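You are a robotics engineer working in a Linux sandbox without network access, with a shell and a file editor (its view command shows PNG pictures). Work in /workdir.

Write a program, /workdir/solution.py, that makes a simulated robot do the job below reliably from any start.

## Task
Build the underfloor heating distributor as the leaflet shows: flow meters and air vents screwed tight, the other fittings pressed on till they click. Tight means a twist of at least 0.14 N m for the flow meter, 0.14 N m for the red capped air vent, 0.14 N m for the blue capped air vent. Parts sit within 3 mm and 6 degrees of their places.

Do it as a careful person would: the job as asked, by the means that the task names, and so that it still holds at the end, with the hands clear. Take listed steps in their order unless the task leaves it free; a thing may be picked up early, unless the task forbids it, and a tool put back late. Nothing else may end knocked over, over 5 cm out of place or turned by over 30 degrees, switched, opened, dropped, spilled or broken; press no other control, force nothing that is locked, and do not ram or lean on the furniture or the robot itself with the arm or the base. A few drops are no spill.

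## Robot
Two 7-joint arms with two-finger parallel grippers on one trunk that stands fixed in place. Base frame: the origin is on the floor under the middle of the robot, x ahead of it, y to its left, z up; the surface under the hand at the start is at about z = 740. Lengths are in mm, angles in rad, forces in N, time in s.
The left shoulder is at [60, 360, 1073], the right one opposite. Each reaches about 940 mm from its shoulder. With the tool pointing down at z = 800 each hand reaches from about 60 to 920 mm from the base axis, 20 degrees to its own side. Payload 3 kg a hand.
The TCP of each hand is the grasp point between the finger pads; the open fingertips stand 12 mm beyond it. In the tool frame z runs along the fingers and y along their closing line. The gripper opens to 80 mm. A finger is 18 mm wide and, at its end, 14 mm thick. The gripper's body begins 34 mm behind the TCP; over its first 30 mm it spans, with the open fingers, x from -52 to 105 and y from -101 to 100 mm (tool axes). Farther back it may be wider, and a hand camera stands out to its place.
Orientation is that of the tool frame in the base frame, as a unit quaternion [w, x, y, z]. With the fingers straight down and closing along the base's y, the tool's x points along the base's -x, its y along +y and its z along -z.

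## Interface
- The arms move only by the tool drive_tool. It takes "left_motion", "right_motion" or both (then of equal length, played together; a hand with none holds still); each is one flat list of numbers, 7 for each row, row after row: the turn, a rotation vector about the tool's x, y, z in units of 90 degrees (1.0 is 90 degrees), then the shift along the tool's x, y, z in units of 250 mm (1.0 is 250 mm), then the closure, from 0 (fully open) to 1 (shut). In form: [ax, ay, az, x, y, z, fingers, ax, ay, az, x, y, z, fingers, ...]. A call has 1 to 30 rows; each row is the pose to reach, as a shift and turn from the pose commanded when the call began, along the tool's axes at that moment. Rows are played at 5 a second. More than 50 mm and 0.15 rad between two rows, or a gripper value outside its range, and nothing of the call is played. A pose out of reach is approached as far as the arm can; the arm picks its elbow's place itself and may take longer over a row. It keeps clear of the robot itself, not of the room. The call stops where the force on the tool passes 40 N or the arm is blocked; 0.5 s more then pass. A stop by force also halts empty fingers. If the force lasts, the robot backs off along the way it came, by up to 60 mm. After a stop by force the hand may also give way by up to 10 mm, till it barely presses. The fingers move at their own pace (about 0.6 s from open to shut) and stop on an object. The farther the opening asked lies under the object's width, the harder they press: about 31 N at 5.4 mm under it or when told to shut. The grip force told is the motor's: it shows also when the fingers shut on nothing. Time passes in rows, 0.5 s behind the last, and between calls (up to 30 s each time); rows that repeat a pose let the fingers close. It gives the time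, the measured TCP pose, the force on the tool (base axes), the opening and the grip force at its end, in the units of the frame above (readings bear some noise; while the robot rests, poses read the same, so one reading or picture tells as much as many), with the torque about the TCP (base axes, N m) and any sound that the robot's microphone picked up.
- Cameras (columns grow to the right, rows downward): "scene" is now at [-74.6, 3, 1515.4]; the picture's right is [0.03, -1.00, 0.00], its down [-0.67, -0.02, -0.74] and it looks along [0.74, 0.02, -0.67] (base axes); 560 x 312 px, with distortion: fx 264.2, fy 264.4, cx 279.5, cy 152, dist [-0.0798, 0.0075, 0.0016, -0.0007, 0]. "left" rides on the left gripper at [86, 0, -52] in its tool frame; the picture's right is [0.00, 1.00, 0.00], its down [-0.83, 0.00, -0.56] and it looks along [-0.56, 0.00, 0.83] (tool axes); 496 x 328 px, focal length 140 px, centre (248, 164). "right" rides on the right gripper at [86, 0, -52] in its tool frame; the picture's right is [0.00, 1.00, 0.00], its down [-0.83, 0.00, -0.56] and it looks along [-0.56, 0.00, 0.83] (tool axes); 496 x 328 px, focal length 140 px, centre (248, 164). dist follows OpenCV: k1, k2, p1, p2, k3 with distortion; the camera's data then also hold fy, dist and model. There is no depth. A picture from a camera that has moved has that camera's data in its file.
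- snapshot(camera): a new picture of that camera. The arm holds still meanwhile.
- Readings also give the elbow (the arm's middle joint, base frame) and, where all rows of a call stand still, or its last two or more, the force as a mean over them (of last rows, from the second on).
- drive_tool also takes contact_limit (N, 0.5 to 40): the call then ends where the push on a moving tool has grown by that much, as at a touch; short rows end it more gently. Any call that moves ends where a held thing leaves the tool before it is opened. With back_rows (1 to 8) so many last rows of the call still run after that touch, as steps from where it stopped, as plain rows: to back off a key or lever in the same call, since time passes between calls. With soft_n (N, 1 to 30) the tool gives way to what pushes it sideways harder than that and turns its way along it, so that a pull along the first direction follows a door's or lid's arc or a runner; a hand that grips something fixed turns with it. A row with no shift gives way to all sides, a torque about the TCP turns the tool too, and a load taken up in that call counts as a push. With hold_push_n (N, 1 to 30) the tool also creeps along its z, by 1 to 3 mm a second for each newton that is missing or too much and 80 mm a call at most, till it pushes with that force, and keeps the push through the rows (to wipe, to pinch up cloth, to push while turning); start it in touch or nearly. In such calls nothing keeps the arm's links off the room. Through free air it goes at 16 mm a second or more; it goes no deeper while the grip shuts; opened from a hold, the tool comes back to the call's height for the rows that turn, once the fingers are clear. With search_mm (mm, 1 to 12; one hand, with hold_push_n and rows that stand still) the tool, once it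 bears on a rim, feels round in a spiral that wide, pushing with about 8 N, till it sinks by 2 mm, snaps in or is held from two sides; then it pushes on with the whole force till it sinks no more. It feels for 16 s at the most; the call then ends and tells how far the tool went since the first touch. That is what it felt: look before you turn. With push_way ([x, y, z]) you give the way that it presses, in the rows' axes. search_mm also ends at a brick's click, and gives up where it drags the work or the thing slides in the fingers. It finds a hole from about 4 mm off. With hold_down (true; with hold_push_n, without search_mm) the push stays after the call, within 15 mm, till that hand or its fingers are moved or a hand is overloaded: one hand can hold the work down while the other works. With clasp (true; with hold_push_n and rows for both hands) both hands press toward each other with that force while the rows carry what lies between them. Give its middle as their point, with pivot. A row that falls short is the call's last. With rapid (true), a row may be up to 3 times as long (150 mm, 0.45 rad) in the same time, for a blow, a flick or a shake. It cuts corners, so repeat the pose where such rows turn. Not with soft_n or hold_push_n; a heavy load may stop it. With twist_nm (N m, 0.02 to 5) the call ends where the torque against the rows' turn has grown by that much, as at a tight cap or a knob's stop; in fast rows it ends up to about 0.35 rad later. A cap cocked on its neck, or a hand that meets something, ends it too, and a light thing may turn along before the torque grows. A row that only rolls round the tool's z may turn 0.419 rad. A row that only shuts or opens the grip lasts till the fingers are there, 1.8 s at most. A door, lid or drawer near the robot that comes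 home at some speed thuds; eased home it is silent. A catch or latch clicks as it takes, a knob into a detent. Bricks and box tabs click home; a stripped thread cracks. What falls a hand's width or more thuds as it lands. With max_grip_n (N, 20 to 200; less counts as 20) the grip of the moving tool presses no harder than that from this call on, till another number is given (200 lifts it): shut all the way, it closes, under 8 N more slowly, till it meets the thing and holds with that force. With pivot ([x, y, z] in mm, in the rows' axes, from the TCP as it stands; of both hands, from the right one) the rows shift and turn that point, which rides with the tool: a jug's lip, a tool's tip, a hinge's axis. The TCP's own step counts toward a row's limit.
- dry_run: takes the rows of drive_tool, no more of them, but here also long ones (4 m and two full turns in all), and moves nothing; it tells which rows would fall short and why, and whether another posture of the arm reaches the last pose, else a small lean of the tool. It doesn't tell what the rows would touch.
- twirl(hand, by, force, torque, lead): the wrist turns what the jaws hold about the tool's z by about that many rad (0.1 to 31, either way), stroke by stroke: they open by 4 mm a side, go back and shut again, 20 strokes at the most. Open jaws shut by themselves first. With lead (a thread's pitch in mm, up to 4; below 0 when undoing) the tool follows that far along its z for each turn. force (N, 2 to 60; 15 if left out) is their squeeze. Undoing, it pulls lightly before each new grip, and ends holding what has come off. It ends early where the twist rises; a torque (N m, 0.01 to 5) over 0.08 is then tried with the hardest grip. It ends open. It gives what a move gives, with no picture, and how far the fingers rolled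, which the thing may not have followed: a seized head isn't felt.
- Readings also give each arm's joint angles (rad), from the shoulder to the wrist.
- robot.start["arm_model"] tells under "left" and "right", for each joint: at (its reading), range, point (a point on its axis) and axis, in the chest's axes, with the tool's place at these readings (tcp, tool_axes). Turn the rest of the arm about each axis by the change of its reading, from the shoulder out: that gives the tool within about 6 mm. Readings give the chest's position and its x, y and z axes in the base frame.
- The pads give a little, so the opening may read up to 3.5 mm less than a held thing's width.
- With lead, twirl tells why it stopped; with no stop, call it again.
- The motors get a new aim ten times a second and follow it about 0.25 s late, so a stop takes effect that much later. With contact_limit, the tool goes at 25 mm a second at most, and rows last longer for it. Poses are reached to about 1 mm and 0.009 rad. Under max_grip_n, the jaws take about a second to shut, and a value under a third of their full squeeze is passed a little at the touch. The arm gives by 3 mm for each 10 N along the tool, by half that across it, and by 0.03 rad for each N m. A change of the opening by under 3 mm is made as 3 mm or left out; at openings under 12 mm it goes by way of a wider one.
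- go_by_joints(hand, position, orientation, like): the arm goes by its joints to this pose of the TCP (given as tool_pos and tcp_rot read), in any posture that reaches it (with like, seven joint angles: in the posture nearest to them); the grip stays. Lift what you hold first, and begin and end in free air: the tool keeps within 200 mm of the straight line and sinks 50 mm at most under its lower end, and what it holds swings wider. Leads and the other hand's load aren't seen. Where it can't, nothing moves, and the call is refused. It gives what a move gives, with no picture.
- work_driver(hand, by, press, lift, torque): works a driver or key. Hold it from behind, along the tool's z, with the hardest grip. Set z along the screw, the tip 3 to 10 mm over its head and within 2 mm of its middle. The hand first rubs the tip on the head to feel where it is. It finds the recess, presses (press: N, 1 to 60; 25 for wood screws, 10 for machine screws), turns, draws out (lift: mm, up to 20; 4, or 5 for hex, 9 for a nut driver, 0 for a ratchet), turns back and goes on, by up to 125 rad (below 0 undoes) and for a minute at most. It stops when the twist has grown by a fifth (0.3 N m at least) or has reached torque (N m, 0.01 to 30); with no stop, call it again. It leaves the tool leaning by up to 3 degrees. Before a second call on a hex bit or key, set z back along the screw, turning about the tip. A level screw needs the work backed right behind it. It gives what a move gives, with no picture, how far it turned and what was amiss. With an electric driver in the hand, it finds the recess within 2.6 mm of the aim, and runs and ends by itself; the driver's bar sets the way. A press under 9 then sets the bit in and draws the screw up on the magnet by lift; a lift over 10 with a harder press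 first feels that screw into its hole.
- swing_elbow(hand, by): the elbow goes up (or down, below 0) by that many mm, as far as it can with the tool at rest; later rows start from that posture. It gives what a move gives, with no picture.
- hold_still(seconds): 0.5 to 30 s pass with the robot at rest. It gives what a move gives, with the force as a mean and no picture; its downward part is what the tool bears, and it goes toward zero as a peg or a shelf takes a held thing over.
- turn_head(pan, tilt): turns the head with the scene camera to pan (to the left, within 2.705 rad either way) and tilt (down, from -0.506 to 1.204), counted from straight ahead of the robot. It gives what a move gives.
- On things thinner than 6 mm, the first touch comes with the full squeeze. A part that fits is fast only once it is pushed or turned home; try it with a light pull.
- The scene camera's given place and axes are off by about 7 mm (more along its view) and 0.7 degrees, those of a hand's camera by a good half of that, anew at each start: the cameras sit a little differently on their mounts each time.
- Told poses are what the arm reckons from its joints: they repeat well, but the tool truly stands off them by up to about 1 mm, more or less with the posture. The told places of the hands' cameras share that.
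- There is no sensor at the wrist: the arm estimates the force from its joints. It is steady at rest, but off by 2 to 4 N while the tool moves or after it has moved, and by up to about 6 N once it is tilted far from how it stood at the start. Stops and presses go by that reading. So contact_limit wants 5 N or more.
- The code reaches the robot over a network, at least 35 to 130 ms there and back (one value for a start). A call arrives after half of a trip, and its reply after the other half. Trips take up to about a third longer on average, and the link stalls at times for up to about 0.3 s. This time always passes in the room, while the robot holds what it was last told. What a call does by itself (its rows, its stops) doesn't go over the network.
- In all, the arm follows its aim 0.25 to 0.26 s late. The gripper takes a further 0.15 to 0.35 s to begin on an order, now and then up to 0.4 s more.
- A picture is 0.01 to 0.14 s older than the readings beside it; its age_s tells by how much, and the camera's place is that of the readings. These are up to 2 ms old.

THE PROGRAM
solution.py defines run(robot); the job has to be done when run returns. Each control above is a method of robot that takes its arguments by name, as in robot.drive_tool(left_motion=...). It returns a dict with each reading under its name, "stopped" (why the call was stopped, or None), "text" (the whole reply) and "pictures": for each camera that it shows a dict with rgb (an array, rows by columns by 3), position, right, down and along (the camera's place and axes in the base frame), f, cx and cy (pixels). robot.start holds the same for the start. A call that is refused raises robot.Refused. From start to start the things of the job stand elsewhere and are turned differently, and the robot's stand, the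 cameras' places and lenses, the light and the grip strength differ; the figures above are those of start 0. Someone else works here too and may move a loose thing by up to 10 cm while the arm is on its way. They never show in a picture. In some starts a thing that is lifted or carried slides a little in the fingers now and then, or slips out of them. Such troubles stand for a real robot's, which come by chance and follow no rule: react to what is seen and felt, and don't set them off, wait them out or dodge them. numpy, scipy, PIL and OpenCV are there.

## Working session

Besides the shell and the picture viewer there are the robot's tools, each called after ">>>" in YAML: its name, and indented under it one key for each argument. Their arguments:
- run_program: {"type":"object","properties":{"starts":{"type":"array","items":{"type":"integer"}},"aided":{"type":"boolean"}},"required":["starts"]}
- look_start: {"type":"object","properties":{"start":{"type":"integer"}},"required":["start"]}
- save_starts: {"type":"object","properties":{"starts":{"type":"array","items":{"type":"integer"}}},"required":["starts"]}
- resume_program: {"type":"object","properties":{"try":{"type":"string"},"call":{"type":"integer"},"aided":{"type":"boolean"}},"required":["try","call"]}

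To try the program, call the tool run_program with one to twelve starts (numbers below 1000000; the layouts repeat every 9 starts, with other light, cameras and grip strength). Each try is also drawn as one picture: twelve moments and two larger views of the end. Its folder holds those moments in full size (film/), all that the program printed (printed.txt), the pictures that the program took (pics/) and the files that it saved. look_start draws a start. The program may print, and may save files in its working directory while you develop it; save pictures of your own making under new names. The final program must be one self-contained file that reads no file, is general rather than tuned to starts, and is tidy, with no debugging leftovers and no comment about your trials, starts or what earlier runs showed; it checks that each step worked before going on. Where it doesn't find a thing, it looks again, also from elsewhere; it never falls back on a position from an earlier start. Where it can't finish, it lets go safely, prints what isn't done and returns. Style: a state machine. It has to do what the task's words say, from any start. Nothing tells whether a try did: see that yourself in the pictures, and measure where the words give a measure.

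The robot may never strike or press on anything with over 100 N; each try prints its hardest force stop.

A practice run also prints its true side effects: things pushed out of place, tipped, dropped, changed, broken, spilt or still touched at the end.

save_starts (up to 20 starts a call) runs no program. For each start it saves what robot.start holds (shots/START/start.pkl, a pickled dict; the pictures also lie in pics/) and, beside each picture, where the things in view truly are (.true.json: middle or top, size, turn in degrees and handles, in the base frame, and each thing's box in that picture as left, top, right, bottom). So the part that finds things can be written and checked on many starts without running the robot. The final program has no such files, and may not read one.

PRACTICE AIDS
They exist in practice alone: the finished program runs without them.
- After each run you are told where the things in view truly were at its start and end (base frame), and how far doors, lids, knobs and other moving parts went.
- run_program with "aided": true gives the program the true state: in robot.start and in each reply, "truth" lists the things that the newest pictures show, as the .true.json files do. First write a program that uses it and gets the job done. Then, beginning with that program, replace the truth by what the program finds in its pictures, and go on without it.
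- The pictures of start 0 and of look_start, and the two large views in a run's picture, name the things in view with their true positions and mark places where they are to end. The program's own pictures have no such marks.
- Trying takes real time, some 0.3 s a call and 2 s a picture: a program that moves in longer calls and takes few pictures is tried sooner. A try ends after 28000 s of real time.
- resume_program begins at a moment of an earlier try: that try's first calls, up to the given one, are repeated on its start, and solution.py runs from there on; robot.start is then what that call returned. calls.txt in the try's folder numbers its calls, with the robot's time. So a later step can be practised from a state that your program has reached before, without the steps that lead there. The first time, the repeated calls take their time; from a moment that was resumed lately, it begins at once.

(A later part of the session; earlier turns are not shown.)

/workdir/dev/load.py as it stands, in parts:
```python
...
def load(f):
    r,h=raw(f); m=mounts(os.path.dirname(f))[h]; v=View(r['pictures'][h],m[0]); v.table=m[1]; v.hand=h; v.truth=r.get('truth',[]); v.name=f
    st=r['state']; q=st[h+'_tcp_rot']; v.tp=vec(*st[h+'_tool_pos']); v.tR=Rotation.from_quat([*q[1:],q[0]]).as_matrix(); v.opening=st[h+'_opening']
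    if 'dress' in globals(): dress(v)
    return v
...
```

```bash
cd /workdir/dev; ls ../shots | head -3; python3 - <<'E'
import pickle,glob,re,numpy as np
from scipy.spatial.transform import Rotation as R
np.set_printoptions(precision=2,suppress=True,linewidth=200)
s=pickle.load(open(sorted(glob.glob('/workdir/shots/*/start.pkl'))[0],'rb')); m=s['arm_model']['right']
print(m if len(str(m))<1800 else str(m)[:1800])
E
sed -n 190,212p ../runs/029_start28/log.txt | sed -E 's/ +/ /g' | cut -c1-300 | grep -v "fit\|look\|->"; sed -n 884,900p ../runs/029_start28/log.txt | sed -E 's/ +/ /g' | cut -c1-300 | grep  "MOVE\|CARRY"
```

```text
0
1
10
{'at': [0.09948, 0.11013, 0.09076, 1.81898, -0.01134, 1.21213, 0.19234], 'range': [[-2.86234, 2.86234], [-1.72788, 1.72788], [-2.86234, 2.86234], [0.10472, 3.03687], [-2.86234, 2.86234], [-0.57596, 3.12414], [-3.64774, 2.07694]], 'point': [[60.0, -360.0, 0.0], [60.0, -360.0, 0.0], [94.6, -356.5, 314.1], [175.1, -341.0, 305.1], [556.6, -267.2, 247.8], [556.6, -267.2, 247.8], [643.0, -250.3, 140.9]], 'axis': [[0.0, 0.0, 1.0], [-0.0994, 0.9951, 0.0], [0.1094, 0.0109, 0.9939], [-0.1886, 0.982, 0.01], [0.9192, 0.18, -0.3502], [-0.1925, 0.9813, -0.0007], [0.001, -0.0005, -1.0]], 'slides': [False, False, False, False, False, False, False], 'tcp': [643.1, -250.3, 40.9], 'tool_axes': [[-1.0, -0.0013, -0.001], [-0.0013, 1.0, -0.0005], [0.001, -0.0005, -1.0]]}
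 218.4 c120 PLAN dry_run every row is in reach
 218.4 c120 PLAN MOVE right blue vent [ 563.6 -163.5 754.2] tilt 90.0 yaw -60.3 pick [ 536.5 -179. 761.5][29.7 30. -0. ] place [ 549.1 -171.5 771.3][ 30. -60. -0.] ASIDE score 8.9 joints [1.072, 0.459, -0.653, 2.316, 0.576, 0.522, -0.562]
 221.3 c121 PICK drive r 8 [ 513.9 -139.7 829.9] [29.6 29.6 0.1] o 42.9 F [-0.2, -1.2, -0.8] Tz -0.02 
 222.9 c123 PICK drive r 5 [ 536.6 -178.8 829.8] [29.8 30.1 -0.1] o 42.9 F [-2.0, 0.8, -3.0] Tz -0.06 
 226.9 c125 PICK drive r 8 {'contact_limit': 8.0} [ 536.3 -179.7 761.4] [29.1 30. -0. ] o 42.9 F [-1.1, -1.0, -0.2] Tz 0.12 
 228.7 c127 PICK drive r 2 {'max_grip_n': 200} [ 536.4 -179.7 761.5] [29.1 30. -0. ] o 27.7 F [-0.8, -1.0, 0.2] Tz 0.11 
 228.7 c127 PICK hold [-22.8 -0. 21.6] planned [-23.4 -0. 22. ]
 232.9 c128 CARRY drive r 17 [ 548.2 -171.7 813.5] [ 30.5 -59.8 0.3] o 27.7 F [0.0, -1.7, -3.7] Tz -0.37 
 235.3 c129 LAY drive r 10 {'contact_limit': 8.0} [ 549.8 -170.8 782.4] [ 30.2 -59.8 -0. ] o 27.7 F [-0.3, 0.1, -1.7] Tz -0.06 ['stopped in row 6 (right hand): the force on the tool passed its limit at 55 N (the readings are from after the stop)']
 236.7 c130 LAY drive r 2 [ 549.4 -170.7 783. ] [ 30. -59.8 -0.1] o 42.9 F [0.6, 0.8, -1.3] Tz -0.04 
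 238.3 c131 LAY drive r 5 [ 550.1 -171.1 834.9] [ 30. -59.8 -0.1] o 42.9 F [0.0, -0.1, -3.2] Tz -0.22 
 784.5 c484 PLAN MOVE right actuator [ 843.3 -381.1 740. ] tilt 0.0 yaw 178.8 pick [ 842.8 -380.8 775.5][-31.2 10. 0. ] place [ 582. -474.9 775.5][-30. 10. -0.] ASIDE score 9.5 joints [0.871, 0.7, -0.239, 1.761, -0.398, 0.686, -1.368]
 796.8 c489 PICK -> CARRY cpu 0.3
 799.0 c490 CARRY drive r 8 [ 760.5 -410.1 864.9] [-31.5 9.7 0.2] o 38.6 F [0.3, -0.7, -3.7] Tz -0.08 
 799.0 c491 CARRY dry_run every row is in reach
 802.0 c492 CARRY drive r 10 [ 764.2 -409.8 847.7] [-33.7 70.9 2.5] o 38.6 F [-2.5, -2.2, -3.9] Tz 0.38 ['stopped in row 10 (right hand): the arm was blocked (forearm on something outside)']
 802.0 c492 CARRY DROP actuator lean 70 actuator [ 791.1 -425.9 830.5] tilt 61.2 yaw -161.8
```

```bash
cd /workdir/dev; wc -l src/*.py; cat build.sh; cat src/00_head.py src/10_shapes.py
```

```text
  107 src/00_head.py
  203 src/10_shapes.py
  167 src/20_camera.py
  183 src/30_fit.py
  192 src/35_world.py
  339 src/40_plan.py
  108 src/50_hand.py
  483 src/60_machine.py
 1782 total
#!/bin/bash
# usage: build.sh [final] | build.sh [extra dev files...]
cd /workdir/dev
if [ "$1" = final ]; then cat src/*.py > ../solution.py; else cat src/*.py debug.py "$@" > ../solution.py; fi
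python3 -m py_compile ../solution.py && wc -l ../solution.py
"""Builds the underfloor heating distributor in the order of its leaflet.

Lengths are in mm, angles in degrees unless noted, and places are in the robot's base frame.
"""
from copy import copy
from dataclasses import dataclass
from enum import Enum
from functools import cached_property, lru_cache

import cv2
import numpy as np
from scipy.optimize import least_squares
from scipy.spatial.transform import Rotation

# ---------------------------------------------------------------- geometry

UP = np.array([0.0, 0.0, 1.0])
DOWN = np.diag([-1.0, 1.0, -1.0])       # fingers down, closing along the base's y
SIGN = {"left": 1, "right": -1}


def vec(*values):
    return np.array(values, float)


def unit(vectors):
    return vectors / np.linalg.norm(vectors, axis=-1, keepdims=True)


def turn(axes, angles):
    return Rotation.from_euler(axes, angles, degrees=True).as_matrix()


def tool(yaw, lean=0.0, roll=0.0):
    """Orientation of a tool that points down, rolled, leaning forward and then yawed."""
    return turn("ZYX", [yaw, -lean, roll]) @ DOWN


def heading(rots):
    """The yaw of tools: where their cameras look."""
    return np.degrees(np.arctan2(-rots[..., 1, 0], -rots[..., 0, 0]))


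def about(axes):
    """Turns about these axes, by as many degrees as they are long."""
    return Rotation.from_rotvec(axes, degrees=True).as_matrix()


def between(rot, other):
    return float(np.degrees(Rotation.from_matrix(rot.T @ other).magnitude()))


def swing(start, goal):
    """The least turn that takes one direction into another."""
    axis = np.cross(start, goal)
    return about(unit(axis + 1e-12) * np.degrees(np.arctan2(np.linalg.norm(axis), start @ goal)))


def wrap(angle, period=360.0):
    return (angle + period / 2) % period - period / 2


def ramp(values, zero, one):
    return np.clip((values - zero) / (one - zero), 0, 1)


def flat(point):
    return vec(point[0], point[1], 0.0)


def apart(a, b):
    return float(np.hypot(a[0] - b[0], a[1] - b[1]))


class Pose:
    def __init__(self, pos, rot):
        self.pos, self.rot = pos, rot

    def __matmul__(self, other):
        return Pose(self.place(other.pos), self.rot @ other.rot)

    @property
    def tilt(self):
        return float(np.degrees(np.arccos(np.clip(self.rot[2, 2], -1, 1))))

    @property
    def yaw(self):
        return float(np.degrees(np.arctan2(self.rot[1, 0], self.rot[0, 0])))

    def place(self, points):
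        return self.pos + points @ self.rot.T

    def inverse(self):
        return Pose(-self.pos @ self.rot, self.rot.T)

    def shifted(self, shift):
        return Pose(self.pos + shift, self.rot)

    def turned(self, rot, pivot):
        return Pose(pivot + rot @ (self.pos - pivot), rot @ self.rot)

    def at_height(self, z):
        return Pose(flat(self.pos) + z * UP, self.rot)


class Trouble(Exception):
    """A step did not go as planned."""


# ---------------------------------------------------------------- shapes of the things

RED, BLUE, WHITE, BLACK, BRASS, GREY, WOOD = range(7)      # the last two are not told apart in pictures


class Solid:
    """A convex piece of one colour between two rings of corners."""

    def __init__(self, low, high, colour):
        n = len(low)
        self.colour, self.corners = colour, np.vstack([low, high])
        this, following = np.arange(n), (np.arange(n) + 1) % n
        faces = np.vstack([np.c_[this, following, this + n], [0, 1, 2], [n, n + 1, n + 2]])
        a, b, c = self.corners[faces.T]
        normals = unit(np.cross(b - a, c - a))
        self.normals = normals * np.sign(np.sum(normals * (a - self.corners.mean(0)), 1))[:, None]
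        self.levels = np.sum(self.normals * a, 1)
        # Each edge: its two corners and the two faces that meet in it.
        self.edges = np.vstack([np.c_[this, following, this, this * 0 + n],
                                np.c_[this + n, following + n, this, this * 0 + n + 1],
                                np.c_[following, following + n, this, following]])


def block(xs, ys, zs, colour):
    ring = vec(xs[0], ys[0], xs[1], ys[0], xs[1], ys[1], xs[0], ys[1]).reshape(4, 2)
    return Solid(*(np.c_[ring, np.full(4, z)] for z in zs), colour)


def drum(radii, zs, colour, x=0.0, y=0.0, sides=20):
    """An upright cylinder or, with two radii, a cone."""
    angles = np.arange(sides) * 2 * np.pi / sides
    return Solid(*(np.c_[x + r * np.cos(angles), y + r * np.sin(angles), np.full(sides, z)]
                   for r, z in zip(np.broadcast_to(radii, 2), zs)), colour)


class Shape:
    """A thing as a set of solids in its own frame, whose origin is the middle of its foot."""

    def __init__(self, *solids):
        self.solids = solids
        self.corners = np.vstack([s.corners for s in solids])
        self.colours = np.array([s.colour for s in solids])
        most = max(len(s.levels) for s in solids)
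        self.normals = np.float32([np.resize(s.normals, (most, 3)) for s in solids])
        self.levels = np.float32([np.resize(s.levels, most) for s in solids])
        self.middle = (self.corners.min(0) + self.corners.max(0)) / 2
        self.radius = np.linalg.norm(self.corners - self.middle, axis=1).max()

    def cast(self, origins, rays):
        """How far each ray goes till it meets a solid, and which one that is."""
        normals = self.normals.reshape(-1, 3).T
        shape = (-1, *self.levels.shape)
        rates = (np.float32(rays) @ normals).reshape(shape) + np.float32(1e-9)
        steps = (self.levels - (np.float32(origins) @ normals).reshape(shape)) / rates
        enter = np.where(rates < 0, steps, -np.inf).max(2)
        leave = np.where(rates > 0, steps, np.inf).min(2)
        depths = np.where((enter < leave) & (enter > 0), enter, np.inf)
        return depths.min(1), depths.argmin(1)

    def holds(self, points):
        return (np.einsum("sfk,nk->nsf", self.normals, np.float32(points)) < self.levels).all(2).any(1)

    @cached_property
    def frame(self):
        """Points along all edges."""
        points = np.vstack([np.linspace(*solid.corners[ends], int(np.ptp(solid.corners[ends], axis=0).max() / 6) + 2)
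                            for solid in self.solids for ends in solid.edges[:, :2]])
        return points[np.unique(np.round(points / 5), axis=0, return_index=True)[1]]

    @cached_property
    def skin(self):
        """Points spread over the open surface where its colour is known: places, normals and colours."""
        rng = np.random.default_rng(0)
        rays = unit(rng.normal(size=(4000, 3)))
        origins = rng.uniform(self.corners.min(0), self.corners.max(0), rays.shape) - 2.1 * self.radius * rays
        depths, which = self.cast(origins, rays)
        colours = np.where(np.isfinite(depths), self.colours[which], GREY)
        groups = [np.flatnonzero(colours == colour) for colour in range(GREY)]
        shares = np.sqrt([len(group) for group in groups])
        hit = np.concatenate([group[:int(140 * share / shares.sum())] for group, share in zip(groups, shares)])
        points, which = origins[hit] + depths[hit, None] * rays[hit], which[hit]
        face = (np.einsum("nfk,nk->nf", self.normals[which], points) - self.levels[which]).argmax(1)
        return np.float32(points), self.normals[which, face], colours[hit]


def prism(ring, ys, colour):
    """A piece along a bar, from the corners of its cross-section about the bar's axis."""
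    return Solid(*(np.c_[ring[:, 0], np.full(len(ring), y), ring[:, 1] + 16] for y in ys), colour)


def hexagon(radius):
    angles = np.radians(np.arange(30, 390, 60))
    return radius * np.c_[np.cos(angles), np.sin(angles)]


def bevelled(half, low, high, bevel=3.5):
    side = vec(half - bevel, low, half, low + bevel, half, high - bevel, half - bevel, high).reshape(4, 2)
    return np.vstack([side, side[::-1] * [-1, 1]])


BARS = ("red bar", "blue bar")
STUDS = (0.0, -48.0, 48.0)                      # places along a bar
VENT_STUD, DIAL_STUD, WHEEL_STEM = -130.0, 126.0, 172.0
BAR_TOP = 32.0
SEATS = {"red": vec(48, 0, 68), "blue": vec(-48, 0, 40)}
BRACKETS = (88.0, -88.0)
PINS = (22.4, -22.4)


def bar_shape(colour, stud):
    return Shape(
        prism(bevelled(16, -16, 16), (-148, 147.5), GREY), prism(bevelled(15, -16.5, 14.5), (148.5, 189.5), BRASS),
        prism(hexagon(15.9), (189.5, 204), BRASS), prism(hexagon(10.8), (-157.3, -148), BRASS),
        *(block((x, x + 0.3), (-66, 66), (7, 25), colour) for x in (-16.3, 16)),
        *(block((-20, 20), (y - 2, y + 2), (2, 29), GREY) for y in (-74, 74)),
        *(drum(13.2, (32, 32.3), colour, y=y) for y in STUDS),
        *(drum(stud, (32.3, 41), BRASS, y=y) for y in STUDS),
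        *(drum(9.5, (-18, 0), GREY, y=y) for y in STUDS),
        drum(4.3, (32, 40.3), BRASS, y=VENT_STUD), drum(4.5, (32, 39.7), BRASS, y=DIAL_STUD),
        drum(4, (30.5, 41.3), GREY, y=WHEEL_STEM))


def board_shape():
    solids = [block((-97, 97), (-124, 124), (0, 12), WOOD)]
    for y in BRACKETS:
        ys = (y - 10, y + 10)
        solids.append(block((-84, 84), ys, (12, 15), GREY))
        for colour, (x, _, z) in zip((RED, BLUE), SEATS.values()):
            solids += [block((x - 28, x + 28), ys, (15, z), GREY),
                       block((x - 28.3, x - 28), (y - 8, y + 8), (z - 15, z - 1), colour)]
            for pin in PINS:
                solids += [block((x + pin - 5.4, x + pin + 5.4), ys, (z, z + 32), BLACK),
                           drum(2.4, (z + 32, z + 41), GREY, x + pin, y, 8)]
    return Shape(*solids)


def vent_shape(colour):
    return Shape(drum(11.5, (0, 10.6), BRASS), drum(14.2, (10.6, 35), BRASS), drum((14.2, 6), (35, 40), BRASS),
                 drum(7.7, (40, 48.5), colour))


def thermometer_shape(colour):
    return Shape(drum(10, (0, 10.5), GREY), drum(16.6, (10.5, 22), colour), drum(14.1, (22, 22.4), WHITE))


def wheel_shape(colour):
    return Shape(drum(10, (0, 10), colour), drum(20, (10, 21.6), colour), drum(4.9, (21.6, 23.2), GREY))


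def finger_shape():
    """A finger in the tool's axes, from the middle of the grip at its pad."""
    def ring(ys, z):
        return vec(-10, ys[0], z, 10, ys[0], z, 10, ys[1], z, -10, ys[1], z).reshape(4, 3)
    return Shape(block((-9.5, 9.5), (0, 14.5), (-7, 12.5), GREY), Solid(ring((2, 16), -7), ring((12, 30), -36), GREY))


SHAPES = {
    "finger": finger_shape(),
    "board": board_shape(),
    "rest": Shape(block((-25, 25), (-125, 125), (0, 6), WOOD),
                  *(block((-25, 25), (y - 10, y + 10), (6, 26), WOOD) for y in (-112, 112))),
    "red bar": bar_shape(RED, 5.4), "blue bar": bar_shape(BLUE, 10.3),
    "clamp": Shape(block((-28, 28), (-10, 10), (0, 14), BLACK)),
    "flow meter": Shape(drum(12.7, (0, 13), BRASS), drum(10.3, (13, 21.5), RED), drum(7.3, (21.5, 56.3), WHITE),
                        drum(7.2, (56.3, 58.9), RED)),
    "actuator": Shape(drum(16, (0, 12), GREY), drum(19.6, (12, 43.6), WHITE),
                      drum((19.6, 12.2), (43.6, 48.4), WHITE), drum(9.2, (48.4, 50.8), BLUE)),
    "red vent": vent_shape(RED), "blue vent": vent_shape(BLUE),
    "red thermometer": thermometer_shape(RED), "blue thermometer": thermometer_shape(BLUE),
    "red wheel": wheel_shape(RED), "blue wheel": wheel_shape(BLUE),
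}


class Thing(Pose):
    def __init__(self, name, pose):
        super().__init__(pose.pos, pose.rot)
        self.name, self.shape, self.reliefs = name, SHAPES[name], {}

    @property
    def middle(self):
        return self.place(self.shape.middle)

    def put(self, pose):
        self.pos, self.rot, self.reliefs = pose.pos, pose.rot, {}

    def cast(self, origins, rays):
        return self.shape.cast((origins - self.pos) @ self.rot, rays @ self.rot)

    def relief(self, margin):
        """The height of its top, grown all round by a margin, on a grid of whole mm; and where that begins."""
        if not self.reliefs:
            corners = self.place(self.shape.corners)
            low, high = np.int32(corners.min(0)) - 1, np.int32(corners.max(0)) + 2
            grid = np.dstack(np.meshgrid(*map(np.arange, low[:2], high[:2]), high[2], indexing="ij"))
            depths = np.array([self.cast(row, vec(0.001, 0.002, -1)[None])[0] for row in grid])
            self.reliefs[0] = np.float32(np.maximum(high[2] - depths, 0)), low[:2]
        if margin not in self.reliefs:
            (heights, corner), wide = self.reliefs[0], int(margin)
            disc = np.uint8(np.hypot(*np.ogrid[-wide:wide + 1, -wide:wide + 1]) <= margin)
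            self.reliefs[margin] = cv2.dilate(np.pad(heights, wide), disc) + margin, corner - wide
        return self.reliefs[margin]
```

```bash
cd /workdir/dev; cat src/20_camera.py src/30_fit.py
```

```text
# ---------------------------------------------------------------- pictures

GRIPPER_ROW = 282
TABLE_HUE = vec(0.15, 0, -0.21)         # logarithms of the table's red, green and blue under white light


class View:
    """A picture of a hand's camera, with the place that it was taken from."""

    def __init__(self, picture, mount, tint, fingers):
        self.tint, self.fingers = tint, fingers
        self.rgb, self.focal = np.ascontiguousarray(picture["rgb"]), picture["f"]
        self.centre = vec(picture["cx"], picture["cy"]) - 0.5
        axes = np.c_[picture["right"], picture["down"], picture["along"]]
        self.told = vec(*picture["position"]), Rotation.from_matrix(axes).as_matrix()
        self.correct(mount)

    def correct(self, mount):
        """Applies the shift and twist by which the camera sits off its told place."""
        pos, rot = self.told
        self.pos = pos + rot @ mount[:3]
        self.rot = rot @ about(mount[3:])

    def project(self, points):
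        """The pixels of these points, and their depths."""
        local = (points - self.pos) @ self.rot
        return local[..., :2] / np.maximum(local[..., 2:], 5.0) * self.focal + self.centre, local[..., 2]

    def rays(self, pixels):
        plane = (pixels - self.centre) / self.focal
        return unit(np.concatenate([plane, np.ones_like(plane[..., :1])], -1) @ self.rot.T)

    def meet(self, pixels, height):
        rays = self.rays(pixels)
        return self.pos + rays * ((height - self.pos[2]) / rays[..., 2])[..., None]

    def within(self, pixels, border=2):
        """Whether pixels lie in the picture, off the gripper's body that fills its last rows."""
        return ((pixels > border) & (pixels < vec(self.rgb.shape[1] - 1, GRIPPER_ROW) - border)).all(-1)

    @cached_property
    def colours(self):
        """How much each pixel looks red, blue, white, black and brass; lightness counts against the wood nearby."""
        rgb = np.log(self.rgb + np.float32(4)) - self.tint
        u, v, light = rgb[..., 0] - rgb[..., 1], rgb[..., 2] - rgb[..., 1], rgb.max(2)
        wood = ramp(u - v, 0.18, 0.28) * ramp(u, 0.45, 0.3) * ramp(v, -0.6, -0.45)
        wood[GRIPPER_ROW:] = 0
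        around = np.median(light[:180:3, ::3])
        for size in (101, 41):
            total, weight = (cv2.blur(cv2.blur(layer, (size, size)), (size, size)) for layer in (wood * light, wood))
            around = (total + 0.1 * around) / (weight + 0.1)
        light = light - around
        return np.array([ramp(u, 0.35, 0.65) * ramp(v, -0.7, -0.4), ramp(v - u, 0.35, 0.75),
                         ramp(abs(u - v), 0.24, 0.1) * ramp(light, -0.45, -0.15),
                         ramp(light + 1.2 * (u - v), -0.15, -0.55) * ramp(abs(u - v), 0.5, 0.25),
                         ramp(v, -0.35, -0.6) * ramp(u, 0.75, 0.5), 0 * u, 0 * u], np.float32)

    def cover(self, things, colour):
        """Which pixels the pieces of one colour of these things fill."""
        mask = np.zeros(self.rgb.shape[:2], np.uint8)
        for thing in things:
            for solid in thing.shape.solids:
                if solid.colour == colour:
                    pixels, depths = self.project(thing.place(solid.corners))
                    if depths.max() > 5:
                        cv2.fillConvexPoly(mask, cv2.convexHull(np.int32(pixels * 8)), 1, shift=3)
        return cv2.dilate(mask, np.ones((5, 5))) > 0

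    def behold(self, things, pixels):
        """The distance, colour and number of the solid that each pixel would show, of these things."""
        rays = self.rays(pixels)
        nearest, colours, solids = np.full(len(rays), np.inf), np.full(len(rays), WOOD), np.full(len(rays), -1)
        for number, thing in enumerate(things):
            aimed = np.flatnonzero(np.linalg.norm(np.cross(rays, thing.middle - self.pos), axis=1) < thing.shape.radius)
            if len(aimed):
                depths, which = thing.cast(self.pos, rays[aimed])
                nearer = depths < nearest[aimed]
                aimed, which = aimed[nearer], which[nearer]
                nearest[aimed], colours[aimed] = depths[nearer], thing.shape.colours[which]
                solids[aimed] = which + 100 * number
        return nearest, colours, solids


def colour_cast(views, table):
    """What a camera adds to the logarithms of red, green and blue, judged by the bare front of the table."""
    spots = np.dstack(np.meshgrid(np.arange(480, 640, 8), np.arange(-300, 300, 8), table)).reshape(-1, 3)
    samples = []
    for view in views:
        pixels, depths = view.project(spots)
        columns, rows = np.int32(pixels[view.within(pixels) & (depths > 15)]).T
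        samples.append(np.log(view.rgb[rows, columns] + np.float32(4)))
    samples = np.vstack(samples)
    return np.float32(np.median(samples - samples[:, 1:2], 0) - TABLE_HUE)


def peak(patch):
    """Where the highest point of a 3 x 3 patch of samples lies, counted from its middle."""
    slope = vec(patch[2, 1] - patch[0, 1], patch[1, 2] - patch[1, 0]) / 2
    mixed = (patch[2, 2] + patch[0, 0] - patch[2, 0] - patch[0, 2]) / 4
    bend = np.diag([patch[2, 1] + patch[0, 1], patch[1, 2] + patch[1, 0]]) - 2 * patch[1, 1] * np.eye(2)
    return -np.linalg.lstsq(bend + mixed * (1 - np.eye(2)), slope, rcond=None)[0]


def table_map(view, grid):
    """The table's grain as seen from above, and the mm per pixel where it can be used."""
    pixels, depths = view.project(grid)
    u, v = np.float32(pixels).transpose(2, 0, 1)
    rgb = cv2.remap(view.rgb, u, v, cv2.INTER_CUBIC).astype(np.float32) + 8
    coarseness = 1 / (np.minimum(*(np.hypot(np.gradient(u, axis=k), np.gradient(v, axis=k)) for k in (0, 1))) + 1e-6)
    good = (depths > 20) & (u > 3) & (u < view.rgb.shape[1] - 4) & (v > 3) & (v < 200) & (coarseness < 3)
    red, green, blue = rgb.transpose(2, 0, 1)
    things = (blue > 1.15 * red) | (green < 0.58 * red) | (rgb.max(2) < 60) | (blue < 0.33 * red)
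    good &= cv2.dilate(np.uint8(things), np.ones((11, 11))) == 0
    grain = cv2.GaussianBlur(np.log(blue), (0, 0), 1.3) - cv2.GaussianBlur(np.log(blue), (0, 0), 6)
    return grain, np.where(cv2.erode(np.uint8(good), np.ones((33, 33))) > 0, coarseness, np.inf)


def table_marks(views, grid, slack, half=14):
    """Marks on the table that several views show, as rows of mark, view, pixel and weight."""
    grains, coarseness = map(np.array, zip(*(table_map(view, grid) for view in views)))
    sharpest = coarseness.argmin(0)
    strength = np.take_along_axis(np.array([cv2.cornerMinEigenVal(g, 15) for g in grains]), sharpest[None], 0)[0]
    strength[np.isfinite(coarseness).sum(0) < 2] = 0
    wide = half + slack
    strength[:wide], strength[-wide:], strength[:, :wide], strength[:, -wide:] = 0, 0, 0, 0
    spots = np.argwhere((strength == cv2.dilate(strength, np.ones((21, 21)))) & (strength > 0))
    rows = []
    for mark, (i, j) in enumerate(sorted(spots, key=lambda s: -strength[s[0], s[1]])[:150]):
        patch = grains[sharpest[i, j], i - half:i + half + 1, j - half:j + half + 1]
        sightings = []
        for k in np.flatnonzero(np.isfinite(coarseness[:, i, j])):
            match = cv2.matchTemplate(grains[k, i - wide:i + wide + 1, j - wide:j + wide + 1], patch,
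                                      cv2.TM_CCOEFF_NORMED)
            a, b = np.unravel_index(match.argmax(), match.shape)
            if match[a, b] > 0.75 and min(a, b) > 0 and max(a, b) < 2 * slack:
                shift = vec(a, b) - slack + np.clip(peak(match[a - 1:a + 2, b - 1:b + 2]), -1, 1)
                pixel = views[k].project(grid[i, j] + flat(shift))[0]
                sightings.append((mark, k, *pixel, 1 / (0.3 + 0.3 * coarseness[k, i, j])))
        if len(sightings) > 1:
            rows += sightings
    return np.array(rows).reshape(-1, 5)


def calibrate(views, table, rough):
    """The mount with which a camera's views agree on the table's marks; in the rough pass, also the table's height."""
    middle = np.mean([view.pos for view in views], 0).round()
    xs, ys = np.meshgrid(middle[0] + np.arange(-220, 280), middle[1] + np.arange(-300, 320), indexing="ij")
    rows = table_marks(views, np.dstack([xs, ys, np.full(xs.shape, table)]), 12 if rough else 4)
    if len(rows) < 60:
        raise Trouble("too few marks on the table to calibrate a camera")
    marks, weights = np.unique(rows[:, 0], return_inverse=True)[1], rows[:, 4]

    def scatter(values):
        places = np.zeros((len(rows), 3))
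        for k, view in enumerate(views):
            view.correct(values[:6])
            places[rows[:, 1] == k] = view.meet(rows[rows[:, 1] == k, 2:4], table + values[6:].sum())
        means = np.c_[[np.bincount(marks, places[:, k] * weights ** 2) for k in (0, 1)]].T
        means /= np.bincount(marks, weights ** 2)[:, None]
        return ((places[:, :2] - means[marks]) * weights[:, None]).ravel()

    best = least_squares(scatter, np.zeros(7 if rough else 6), loss="cauchy", f_scale=0.7).x
    if np.median(np.abs(scatter(best))) > 1:
        raise Trouble("the views of the table do not agree")
    return best[:6], table + best[6:].sum()


# ---------------------------------------------------------------- finding things in pictures

SLIDE, LIFT, SPIN, TIP = [0, 1], [2], [5], [3, 4]       # ways in which a thing may be off
FREE = SLIDE + LIFT + TIP + SPIN


def outline(thing, view, others, near=None):
    """Points on a thing's visible colour edges: places, pixels, outward ways, colours within and without."""
    eye = (view.pos - thing.pos) @ thing.rot
    pieces = []
    for k, solid in enumerate(thing.shape.solids):
        front = solid.normals @ eye > solid.levels
        edges = solid.edges[front[solid.edges[:, 2]] != front[solid.edges[:, 3]]]
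        a, b = solid.corners[edges[:, 0]], solid.corners[edges[:, 1]]
        counts = np.ceil(np.linalg.norm(b - a, axis=1) / 3).astype(int)
        edge = np.repeat(np.arange(len(a)), counts)
        share = (np.arange(len(edge)) - (np.cumsum(counts) - counts)[edge] + 0.5) / counts[edge]
        points = a[edge] + share[:, None] * (b - a)[edge]
        pieces.append(np.c_[points, points + 0.05 * unit(b - a)[edge],
                            points + 0.01 * (points - solid.corners.mean(0)), np.full(len(edge), k)])
    pieces = np.vstack(pieces)
    points, owner = thing.place(pieces[:, :3]), pieces[:, 9].astype(int)
    pixels, depths = view.project(points)
    keep = (depths > 15) & view.within(pixels, 4)
    if near is not None:
        keep &= np.linalg.norm(points - near[0], axis=1) < near[1]
    pieces, points, owner, pixels = pieces[keep], points[keep], owner[keep], pixels[keep]
    along, away = (view.project(thing.place(pieces[:, k:k + 3]))[0] - pixels for k in (3, 6))
    ways = unit(along[:, ::-1] * [1, -1] + 1e-12)
    ways *= np.sign(np.sum(ways * away, 1))[:, None]
    scene = [thing, *others, *view.fingers]
    _, inner, solids = view.behold(scene, pixels - ways)
    behind, outer, _ = view.behold(scene, pixels + 1.2 * ways)
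    keep = (solids == owner) & (behind > np.linalg.norm(points - view.pos, axis=1) - 4)
    keep &= (inner != outer) & (np.minimum(inner, outer) < GREY)
    return points[keep], pixels[keep], ways[keep], inner[keep], outer[keep]


def edge_offsets(view, pixels, ways, inner, outer, reach):
    """How far along their ways the picture's edges lie from these pixels; NaN where there is none."""
    steps = np.arange(-reach - 2, reach + 2.1, 0.5)
    u, v = np.float32(pixels[:, None] + steps[None, :, None] * ways[:, None]).transpose(2, 0, 1)
    rgb = cv2.remap(view.rgb, u, v, cv2.INTER_CUBIC, borderMode=cv2.BORDER_REPLICATE).astype(np.float32)
    looks = np.array([cv2.remap(colour, u, v, cv2.INTER_LINEAR) for colour in view.colours])
    index = np.arange(len(pixels))
    sides = looks[inner, index] - looks[outer, index]
    contrast = ramp(sides[:, :-6] - sides[:, 6:], 0.1, 0.5)
    response = np.linalg.norm(rgb[:, 4:-2] - rgb[:, 2:-4], axis=2) * contrast
    best = response[:, 1:-1].argmax(1) + 1
    before, top, after = (response[index, best + k] for k in (-1, 0, 1))
    offsets = steps[best + 3] + 0.25 * (after - before) / np.maximum(2 * top - before - after, 1e-3)
    return np.where((top > 6) & (top >= before) & (top >= after), offsets, np.nan)


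@dataclass
class Fit:
    """A thing's pose in pictures; how many points of its outline they should show, and the share that they do."""
    pose: Pose
    points: int
    share: float


def settle(thing, views, ways_off, others=(), near=None, reaches=(4, 2.5, 1.5)):
    """The pose near a thing's own in which its outline lies on the pictures' edges."""
    others = [t for t in others if t is not thing]
    pivot = thing.middle if near is None else near[0]
    basis = np.eye(6)[ways_off] if np.ndim(ways_off) == 1 else np.array(ways_off)
    for reach in reaches:
        slopes, offsets = [np.zeros((0, len(basis)))], [np.zeros(0)]
        for view in views:
            points, pixels, ways, inner, outer = outline(thing, view, others, near)
            if len(points):
                shifts = basis[:, None, :3] + np.cross(np.radians(basis[:, None, 3:]), points - pivot)
                slopes.append(np.sum((view.project(points + 0.1 * shifts)[0] - pixels) * ways, 2).T * 10)
                offsets.append(edge_offsets(view, pixels, ways, inner, outer, reach))
        slopes, offsets = np.vstack(slopes), np.concatenate(offsets)
        found = np.isfinite(offsets)
        slopes, misses, step = slopes[found], offsets[found], np.zeros(len(basis))
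        for scale in (reach, reach / 2, 0.7, 0.5, 0.5):
            weights = 1 / (1 + ((misses - slopes @ step) / scale) ** 2)
            step = np.linalg.solve(slopes.T * weights @ slopes + 0.3 * np.eye(len(basis)), slopes.T * weights @ misses)
        shift, twist = np.split(step @ basis, 2)
        thing = Thing(thing.name, thing.turned(about(twist), pivot).shifted(shift))
    return Fit(thing, len(offsets), np.sum(abs(misses - slopes @ step) < 1) / max(len(offsets), 1))


class Search:
    """Looks in some views for things that explain colours which the known things leave unexplained."""

    def __init__(self, views, known):
        self.views, self.known, self.rng = views, [], np.random.default_rng(0)
        self.votes = []
        for view in views:
            colours = view.colours.copy()
            for colour in (WHITE, BLACK):       # wide stretches of these are the room
                colours[colour] *= ramp(cv2.blur(colours[colour], (81, 81)), 0.7, 0.45)
            votes = 2 * colours - 1
            votes[:, view.cover(view.fingers, GREY)] = 0
            self.votes.append(votes)
        self.explain(known)

    def explain(self, things):
        """Where known things are, their colours count for nothing and other colours may be hidden."""
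        self.known += things
        for view, votes in zip(self.views, self.votes):
            for colour in range(WOOD):
                mask = view.cover(things, colour)
                votes[:, mask] = np.maximum(votes[:, mask], 0)
                for shown in (WHITE, BLACK) if colour == GREY else (colour,):
                    votes[shown, mask] = 0

    def likeness(self, shape, places, rots):
        """From -1 to 1: how well the views show a shape's colours in each of these poses."""
        points, normals, colours = shape.skin
        turned = np.float32(rots).transpose(0, 2, 1)
        points, normals = np.float32(places)[:, None] + points @ turned, normals @ turned
        total, weight = 0, 1
        for view, votes in zip(self.views, self.votes):
            sight = points - np.float32(view.pos)
            local = sight @ np.float32(view.rot)
            pixels = local[..., :2] * (view.focal / np.maximum(local[..., 2:], 5)) + np.float32(view.centre + 0.5)
            seen = view.within(pixels) & (local[..., 2] > 15)
            facing = np.maximum(-np.einsum("hnk,hnk->hn", normals, sight), 0)
            nearness = np.minimum(250 / np.linalg.norm(sight[:, 0], axis=1), 1) ** 2
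            weights = facing * seen * (nearness / (facing.sum(1) + 1e-3))[:, None]
            columns, rows = np.int32(pixels * seen[..., None]).transpose(2, 0, 1)
            total, weight = total + (weights * votes[colours, rows, columns]).sum(1), weight + weights.sum(1)
        return total / weight

    def guesses(self, shape, rots, floors):
        """Places where the shape, so turned and lying on such floors, would cover a pixel of its colour."""
        points, _, colours = shape.skin
        chosen, source = (self.rng.integers(count, size=len(rots)) for count in (len(points), len(self.views)))
        offsets = np.einsum("hij,hj->hi", rots, points[chosen])
        heights = floors - (rots[:, 2] @ shape.corners.T).min(1) + offsets[:, 2]
        places = np.full(offsets.shape, np.nan)
        for k, (view, votes) in enumerate(zip(self.views, self.votes)):
            for colour in set(colours):
                pixels = np.argwhere(votes[colour] > 0.3)[:, ::-1]
                pixels = pixels[view.rays(pixels)[:, 2] < -0.2]
                mine = (source == k) & (colours[chosen] == colour)
                if len(pixels):
                    places[mine] = view.meet(self.rng.choice(pixels, mine.sum()), heights[mine]) - offsets[mine]
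        return places

    def find(self, name, rots, floors, allowed, ways_off):
        """The best pose of a thing, grown from guesses with these turns, and its likeness."""
        shape = SHAPES[name]
        places = self.guesses(shape, rots, floors)
        kept = np.flatnonzero(allowed(places + rots @ shape.middle))[:1200 if len(ways_off) < 4 else 8000]
        if not len(kept):
            return None, -1.0
        places, rots = places[kept], rots[kept]
        scores = self.likeness(shape, places, rots)
        spread = np.zeros(6)
        spread[ways_off] = np.r_[np.ones(3), np.full(3, 80 / shape.radius)][ways_off]
        for size in (5, 3, 1.5) if len(ways_off) < 4 else (6, 5, 4, 3, 2, 1.5, 1):
            best = np.argsort(-scores)[:20 if len(ways_off) < 4 else 40]
            steps = self.rng.normal(size=(len(best), 20, 6)) * size * spread
            steps[:, 0] = 0
            steps, parents = steps.reshape(-1, 6), np.repeat(best, 20)
            middles = places[parents] + rots[parents] @ shape.middle + steps[:, :3]
            rots = about(steps[:, 3:]) @ rots[parents]
            places = middles - rots @ shape.middle
            scores = self.likeness(shape, places, rots) - ~allowed(middles)
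            if size > 2:            # each line of descent keeps its best, so that none is crowded out early
                winners = scores.reshape(-1, 20).argmax(1) + 20 * np.arange(len(best))
                places, rots, scores = places[winners], rots[winners], scores[winners]
        best = scores.argmax()
        return Thing(name, Pose(places[best], rots[best])), float(scores[best])

    def upright(self, name, floor, allowed, yaws=(0, 360)):
        rots = turn("z", self.rng.uniform(*yaws, size=(8000, 1)))
        return self.find(name, rots, floor, allowed, SLIDE + SPIN)

    def fallen(self, name, floors, allowed):
        if name in BARS:        # a bar may lie on any side, but neither steeply nor end for end
            rots = turn("ZXY", self.rng.normal(size=(30000, 3)) * [15, 6, 90])
        else:
            rots = Rotation.from_quat(self.rng.normal(size=(30000, 4))).as_matrix()
        return self.find(name, rots, self.rng.choice(floors, len(rots)), allowed, FREE)
```

```bash
cd /workdir/dev; cat src/35_world.py
```

```text
# ---------------------------------------------------------------- what stands where

@dataclass(frozen=True)
class Kind:
    width: float            # between the pads
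    heights: tuple          # of the pads' middle over the foot; beyond the first two, for fallen parts alone
    entered: float          # a foot that stands no higher than this over its seat has found its stud
    screwed: bool = False
    round: bool = True
    rim: float = 10.0       # how high the foot stands where it has missed
    rests: tuple = (0, 90)  # the tilts at which it lies still
    topple: float = 8.0     # let go at twice this angle from such a tilt, it still falls back


KINDS = {
    "bar": Kind(32.0, (16,), 4.0, round=False, rim=BAR_TOP),
    "clamp": Kind(20.0, (13.5, 15, 7, 10), 5.5, round=False, topple=17.0),
    "meter": Kind(14.6, (38, 43, 30), 7.3, screwed=True, rests=(0, 97)),
    "actuator": Kind(39.2, (32, 37, 25), 5.5),
    "vent": Kind(28.6, (27, 31, 22), 6.3, screwed=True),
    "thermometer": Kind(33.2, (15, 19, 8, 11), 7.4, rests=(0, 58, 90, 180)),
    "wheel": Kind(40.0, (15, 19, 8, 11), 6.0, rests=(0, 65, 90, 180)),
}
REST_HEIGHT, OUTLETS = 26.0, 18.0       # a bar's underside on its rest; how far its outlets hang down
WALL = 245.0                            # how far behind the board's middle the leaflet stands


def kind_of(thing):
    return KINDS[thing.name.split()[-1]]


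def stands(thing):
    return thing.tilt < 4


def nearest_rest(part):
    return min(kind_of(part).rests, key=lambda rest: abs(rest - part.tilt))


def toppled(part, floor):
    """The pose that a part takes when it is let go on a floor."""
    axis = unit(np.cross(UP, part.rot[:, 2]) + 1e-12)
    pose = part.turned(about(axis * (nearest_rest(part) - part.tilt)), part.middle)
    return pose.shifted((floor - pose.place(part.shape.corners)[:, 2].min()) * UP)


class Slot:
    """A place in the distributor, given in the frame of the board or bar that carries it."""

    def __init__(self, name, base, offset):
        self.name, self.base, self.offset, self.filled = name, base, Pose(offset, np.eye(3)), False
        self.part = Thing(name, self.seat)

    @property
    def seat(self):
        return self.base @ self.offset


def leaflet(board):
    """All slots, in the order in which they are filled."""
    bars = {colour: Slot(f"{colour} bar", board, SEATS[colour]) for colour in ("blue", "red")}

    def on_bar(colour, name, along):
        return Slot(name, bars[colour].part, vec(0, along, BAR_TOP))

    return [*bars.values(),
            *(Slot("clamp", board, SEATS[colour] + vec(0, y, BAR_TOP)) for y in BRACKETS for colour in SEATS),
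            *(on_bar("red", "flow meter", y) for y in sorted(STUDS)),
            *(on_bar("blue", "actuator", y) for y in STUDS),
            *(on_bar(colour, f"{colour} vent", VENT_STUD) for colour in ("blue", "red")),
            *(on_bar(colour, f"{colour} thermometer", DIAL_STUD) for colour in ("red", "blue")),
            *(on_bar(colour, f"{colour} wheel", WHEEL_STEM) for colour in ("red", "blue"))]


class Terrain:
    """The heights of some things, as seen from above."""
    CORNER, SIZE = np.array([0, -1200]), np.array([1400, 2400])

    def __init__(self, things):
        self.things, self.grids = things, {}

    def shortfall(self, points, margin):
        """By how much sets of points would have to rise to keep a margin from the things."""
        if margin not in self.grids:
            self.grids[margin] = np.zeros(self.SIZE, np.float32)
            for thing in self.things:
                heights, corner = thing.relief(margin)
                i, j = corner - self.CORNER
                window = self.grids[margin][i:i + heights.shape[0], j:j + heights.shape[1]]
                np.maximum(window, heights, out=window)
        cells = np.clip(np.int32(points[..., :2] - self.CORNER + 0.5), 0, self.SIZE - 1)
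        return (self.grids[margin][cells[..., 0], cells[..., 1]] - points[..., 2]).max(-1)


class World:
    """What is known of the table and the things on it."""
    RARITY = ("bar", "actuator", "wheel", "thermometer", "vent", "meter", "clamp")      # plainest to see first

    def __init__(self, table):
        self.table, self.board = table, None
        self.rests, self.slots, self.loose, self.missing = [], [], [], []

    @property
    def fixtures(self):
        return [self.board, *self.rests, *(slot.part for slot in self.slots if slot.filled)] if self.board else []

    @property
    def things(self):
        return self.fixtures + self.loose

    def terrain(self, without=None):
        return Terrain([thing for thing in self.things if thing is not without])

    def vacant(self, points, shunned=()):
        """Whether points lie where the middle of a further thing can be, and off some shunned places."""
        x, y, z = points.T
        far = self.board.pos[0] + WALL + 40 if self.board else 1000
        free = (x > 380) & (x < far) & (abs(y) < 800) & (z > self.table) & (z < self.table + 150)
        for place in shunned:
            free &= np.linalg.norm(points - place, axis=1) > 30
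        for thing in self.things:
            near = np.flatnonzero(free & (np.linalg.norm(points - thing.middle, axis=1) < thing.shape.radius))
            free[near] = ~thing.shape.holds(thing.inverse().place(points[near]))
        return free

    def lose(self, part):
        self.loose.remove(part)
        self.missing.append(part)

    def refit(self, thing, views, distance, **options):
        """A thing's pose in those views that are near enough; what stands is taken to stay upright."""
        views = [view for view in views if np.linalg.norm(view.pos - thing.middle) < distance + thing.shape.radius]
        if stands(thing) or len(views) < 2:
            spinless = stands(thing) and thing.name != "board" and kind_of(thing).round
            return settle(thing, views, SLIDE if spinless else SLIDE + SPIN, self.things, **options)
        fit = settle(thing, views, FREE, self.things, **options)
        rested = Thing(thing.name, toppled(fit.pose, self.table))
        if abs(rested.middle[2] - fit.pose.middle[2]) < 3 and abs(rested.tilt - fit.pose.tilt) < 6:
            others = [other for other in self.things if other is not thing]
            return settle(rested, views, SLIDE + SPIN, others, reaches=(2.5, 1.5))
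        return fit

    def review(self, views):
        """Corrects the poses of the loose parts that these views show well, or finds them missing."""
        for part in list(self.loose):
            fit = self.refit(part, views, 200)
            if fit.points > 15 and fit.share > 0.45:
                part.put(fit.pose)
            elif fit.points > 25 and fit.share < 0.2:
                self.lose(part)

    def find_board(self, views):
        guess, _ = Search(views, []).upright("board", self.table, self.vacant, (-25, 25))
        fit = guess and self.refit(guess, views, 300)
        if not fit or fit.share < 0.4:
            raise Trouble("the board is not to be seen")
        self.board = Thing("board", fit.pose)
        self.slots = leaflet(self.board)
        self.missing = [Thing(slot.name, slot.seat) for slot in self.slots]

    def find_missing(self, views):
        search = Search(views, self.things)
        for part in sorted(self.missing, key=lambda part: self.RARITY.index(part.name.split()[-1])):
            fit = self.sighting(part.name, search)
            if fit:
                part.put(fit.pose)
                self.missing.remove(part)
                self.loose.append(part)
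                search.explain([part])
                if part.name in BARS and len(self.rests) < len(BARS):
                    self.rests.append(Thing("rest", part.at_height(self.table)))

    def sighting(self, name, search):
        """The best fit of a part that is not yet accounted for, standing or else fallen; None if there is none."""
        floor, yaws = (self.table + REST_HEIGHT, (-25, 25)) if name in BARS else (self.table, (0, 360))
        floors = self.table + vec(0, 0, 0, 0, 12, *(seat[2] + BAR_TOP for seat in SEATS.values()))
        attempts = ((0.1, lambda allowed: search.upright(name, floor - OUTLETS * (name in BARS), allowed, yaws)),
                    (0.0, lambda allowed: search.fallen(name, floors, allowed)))
        best, needed = None, 0.33 if name in BARS else 0.42
        for favour, guesser in attempts:
            tried = []
            while len(tried) < 3 and needed < 0.65:
                guess, likeness = guesser(lambda points: self.vacant(points, tried))
                if likeness < -0.15:
                    break
                tried.append(guess.middle)
                fit = self.refit(guess, search.views, 350, reaches=(4, 3, 2.5, 2, 1.5))
                if fit.points > 15 and fit.share > needed and self.vacant(fit.pose.middle[None])[0]:
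                    best, needed = fit, fit.share + favour
        return best
```

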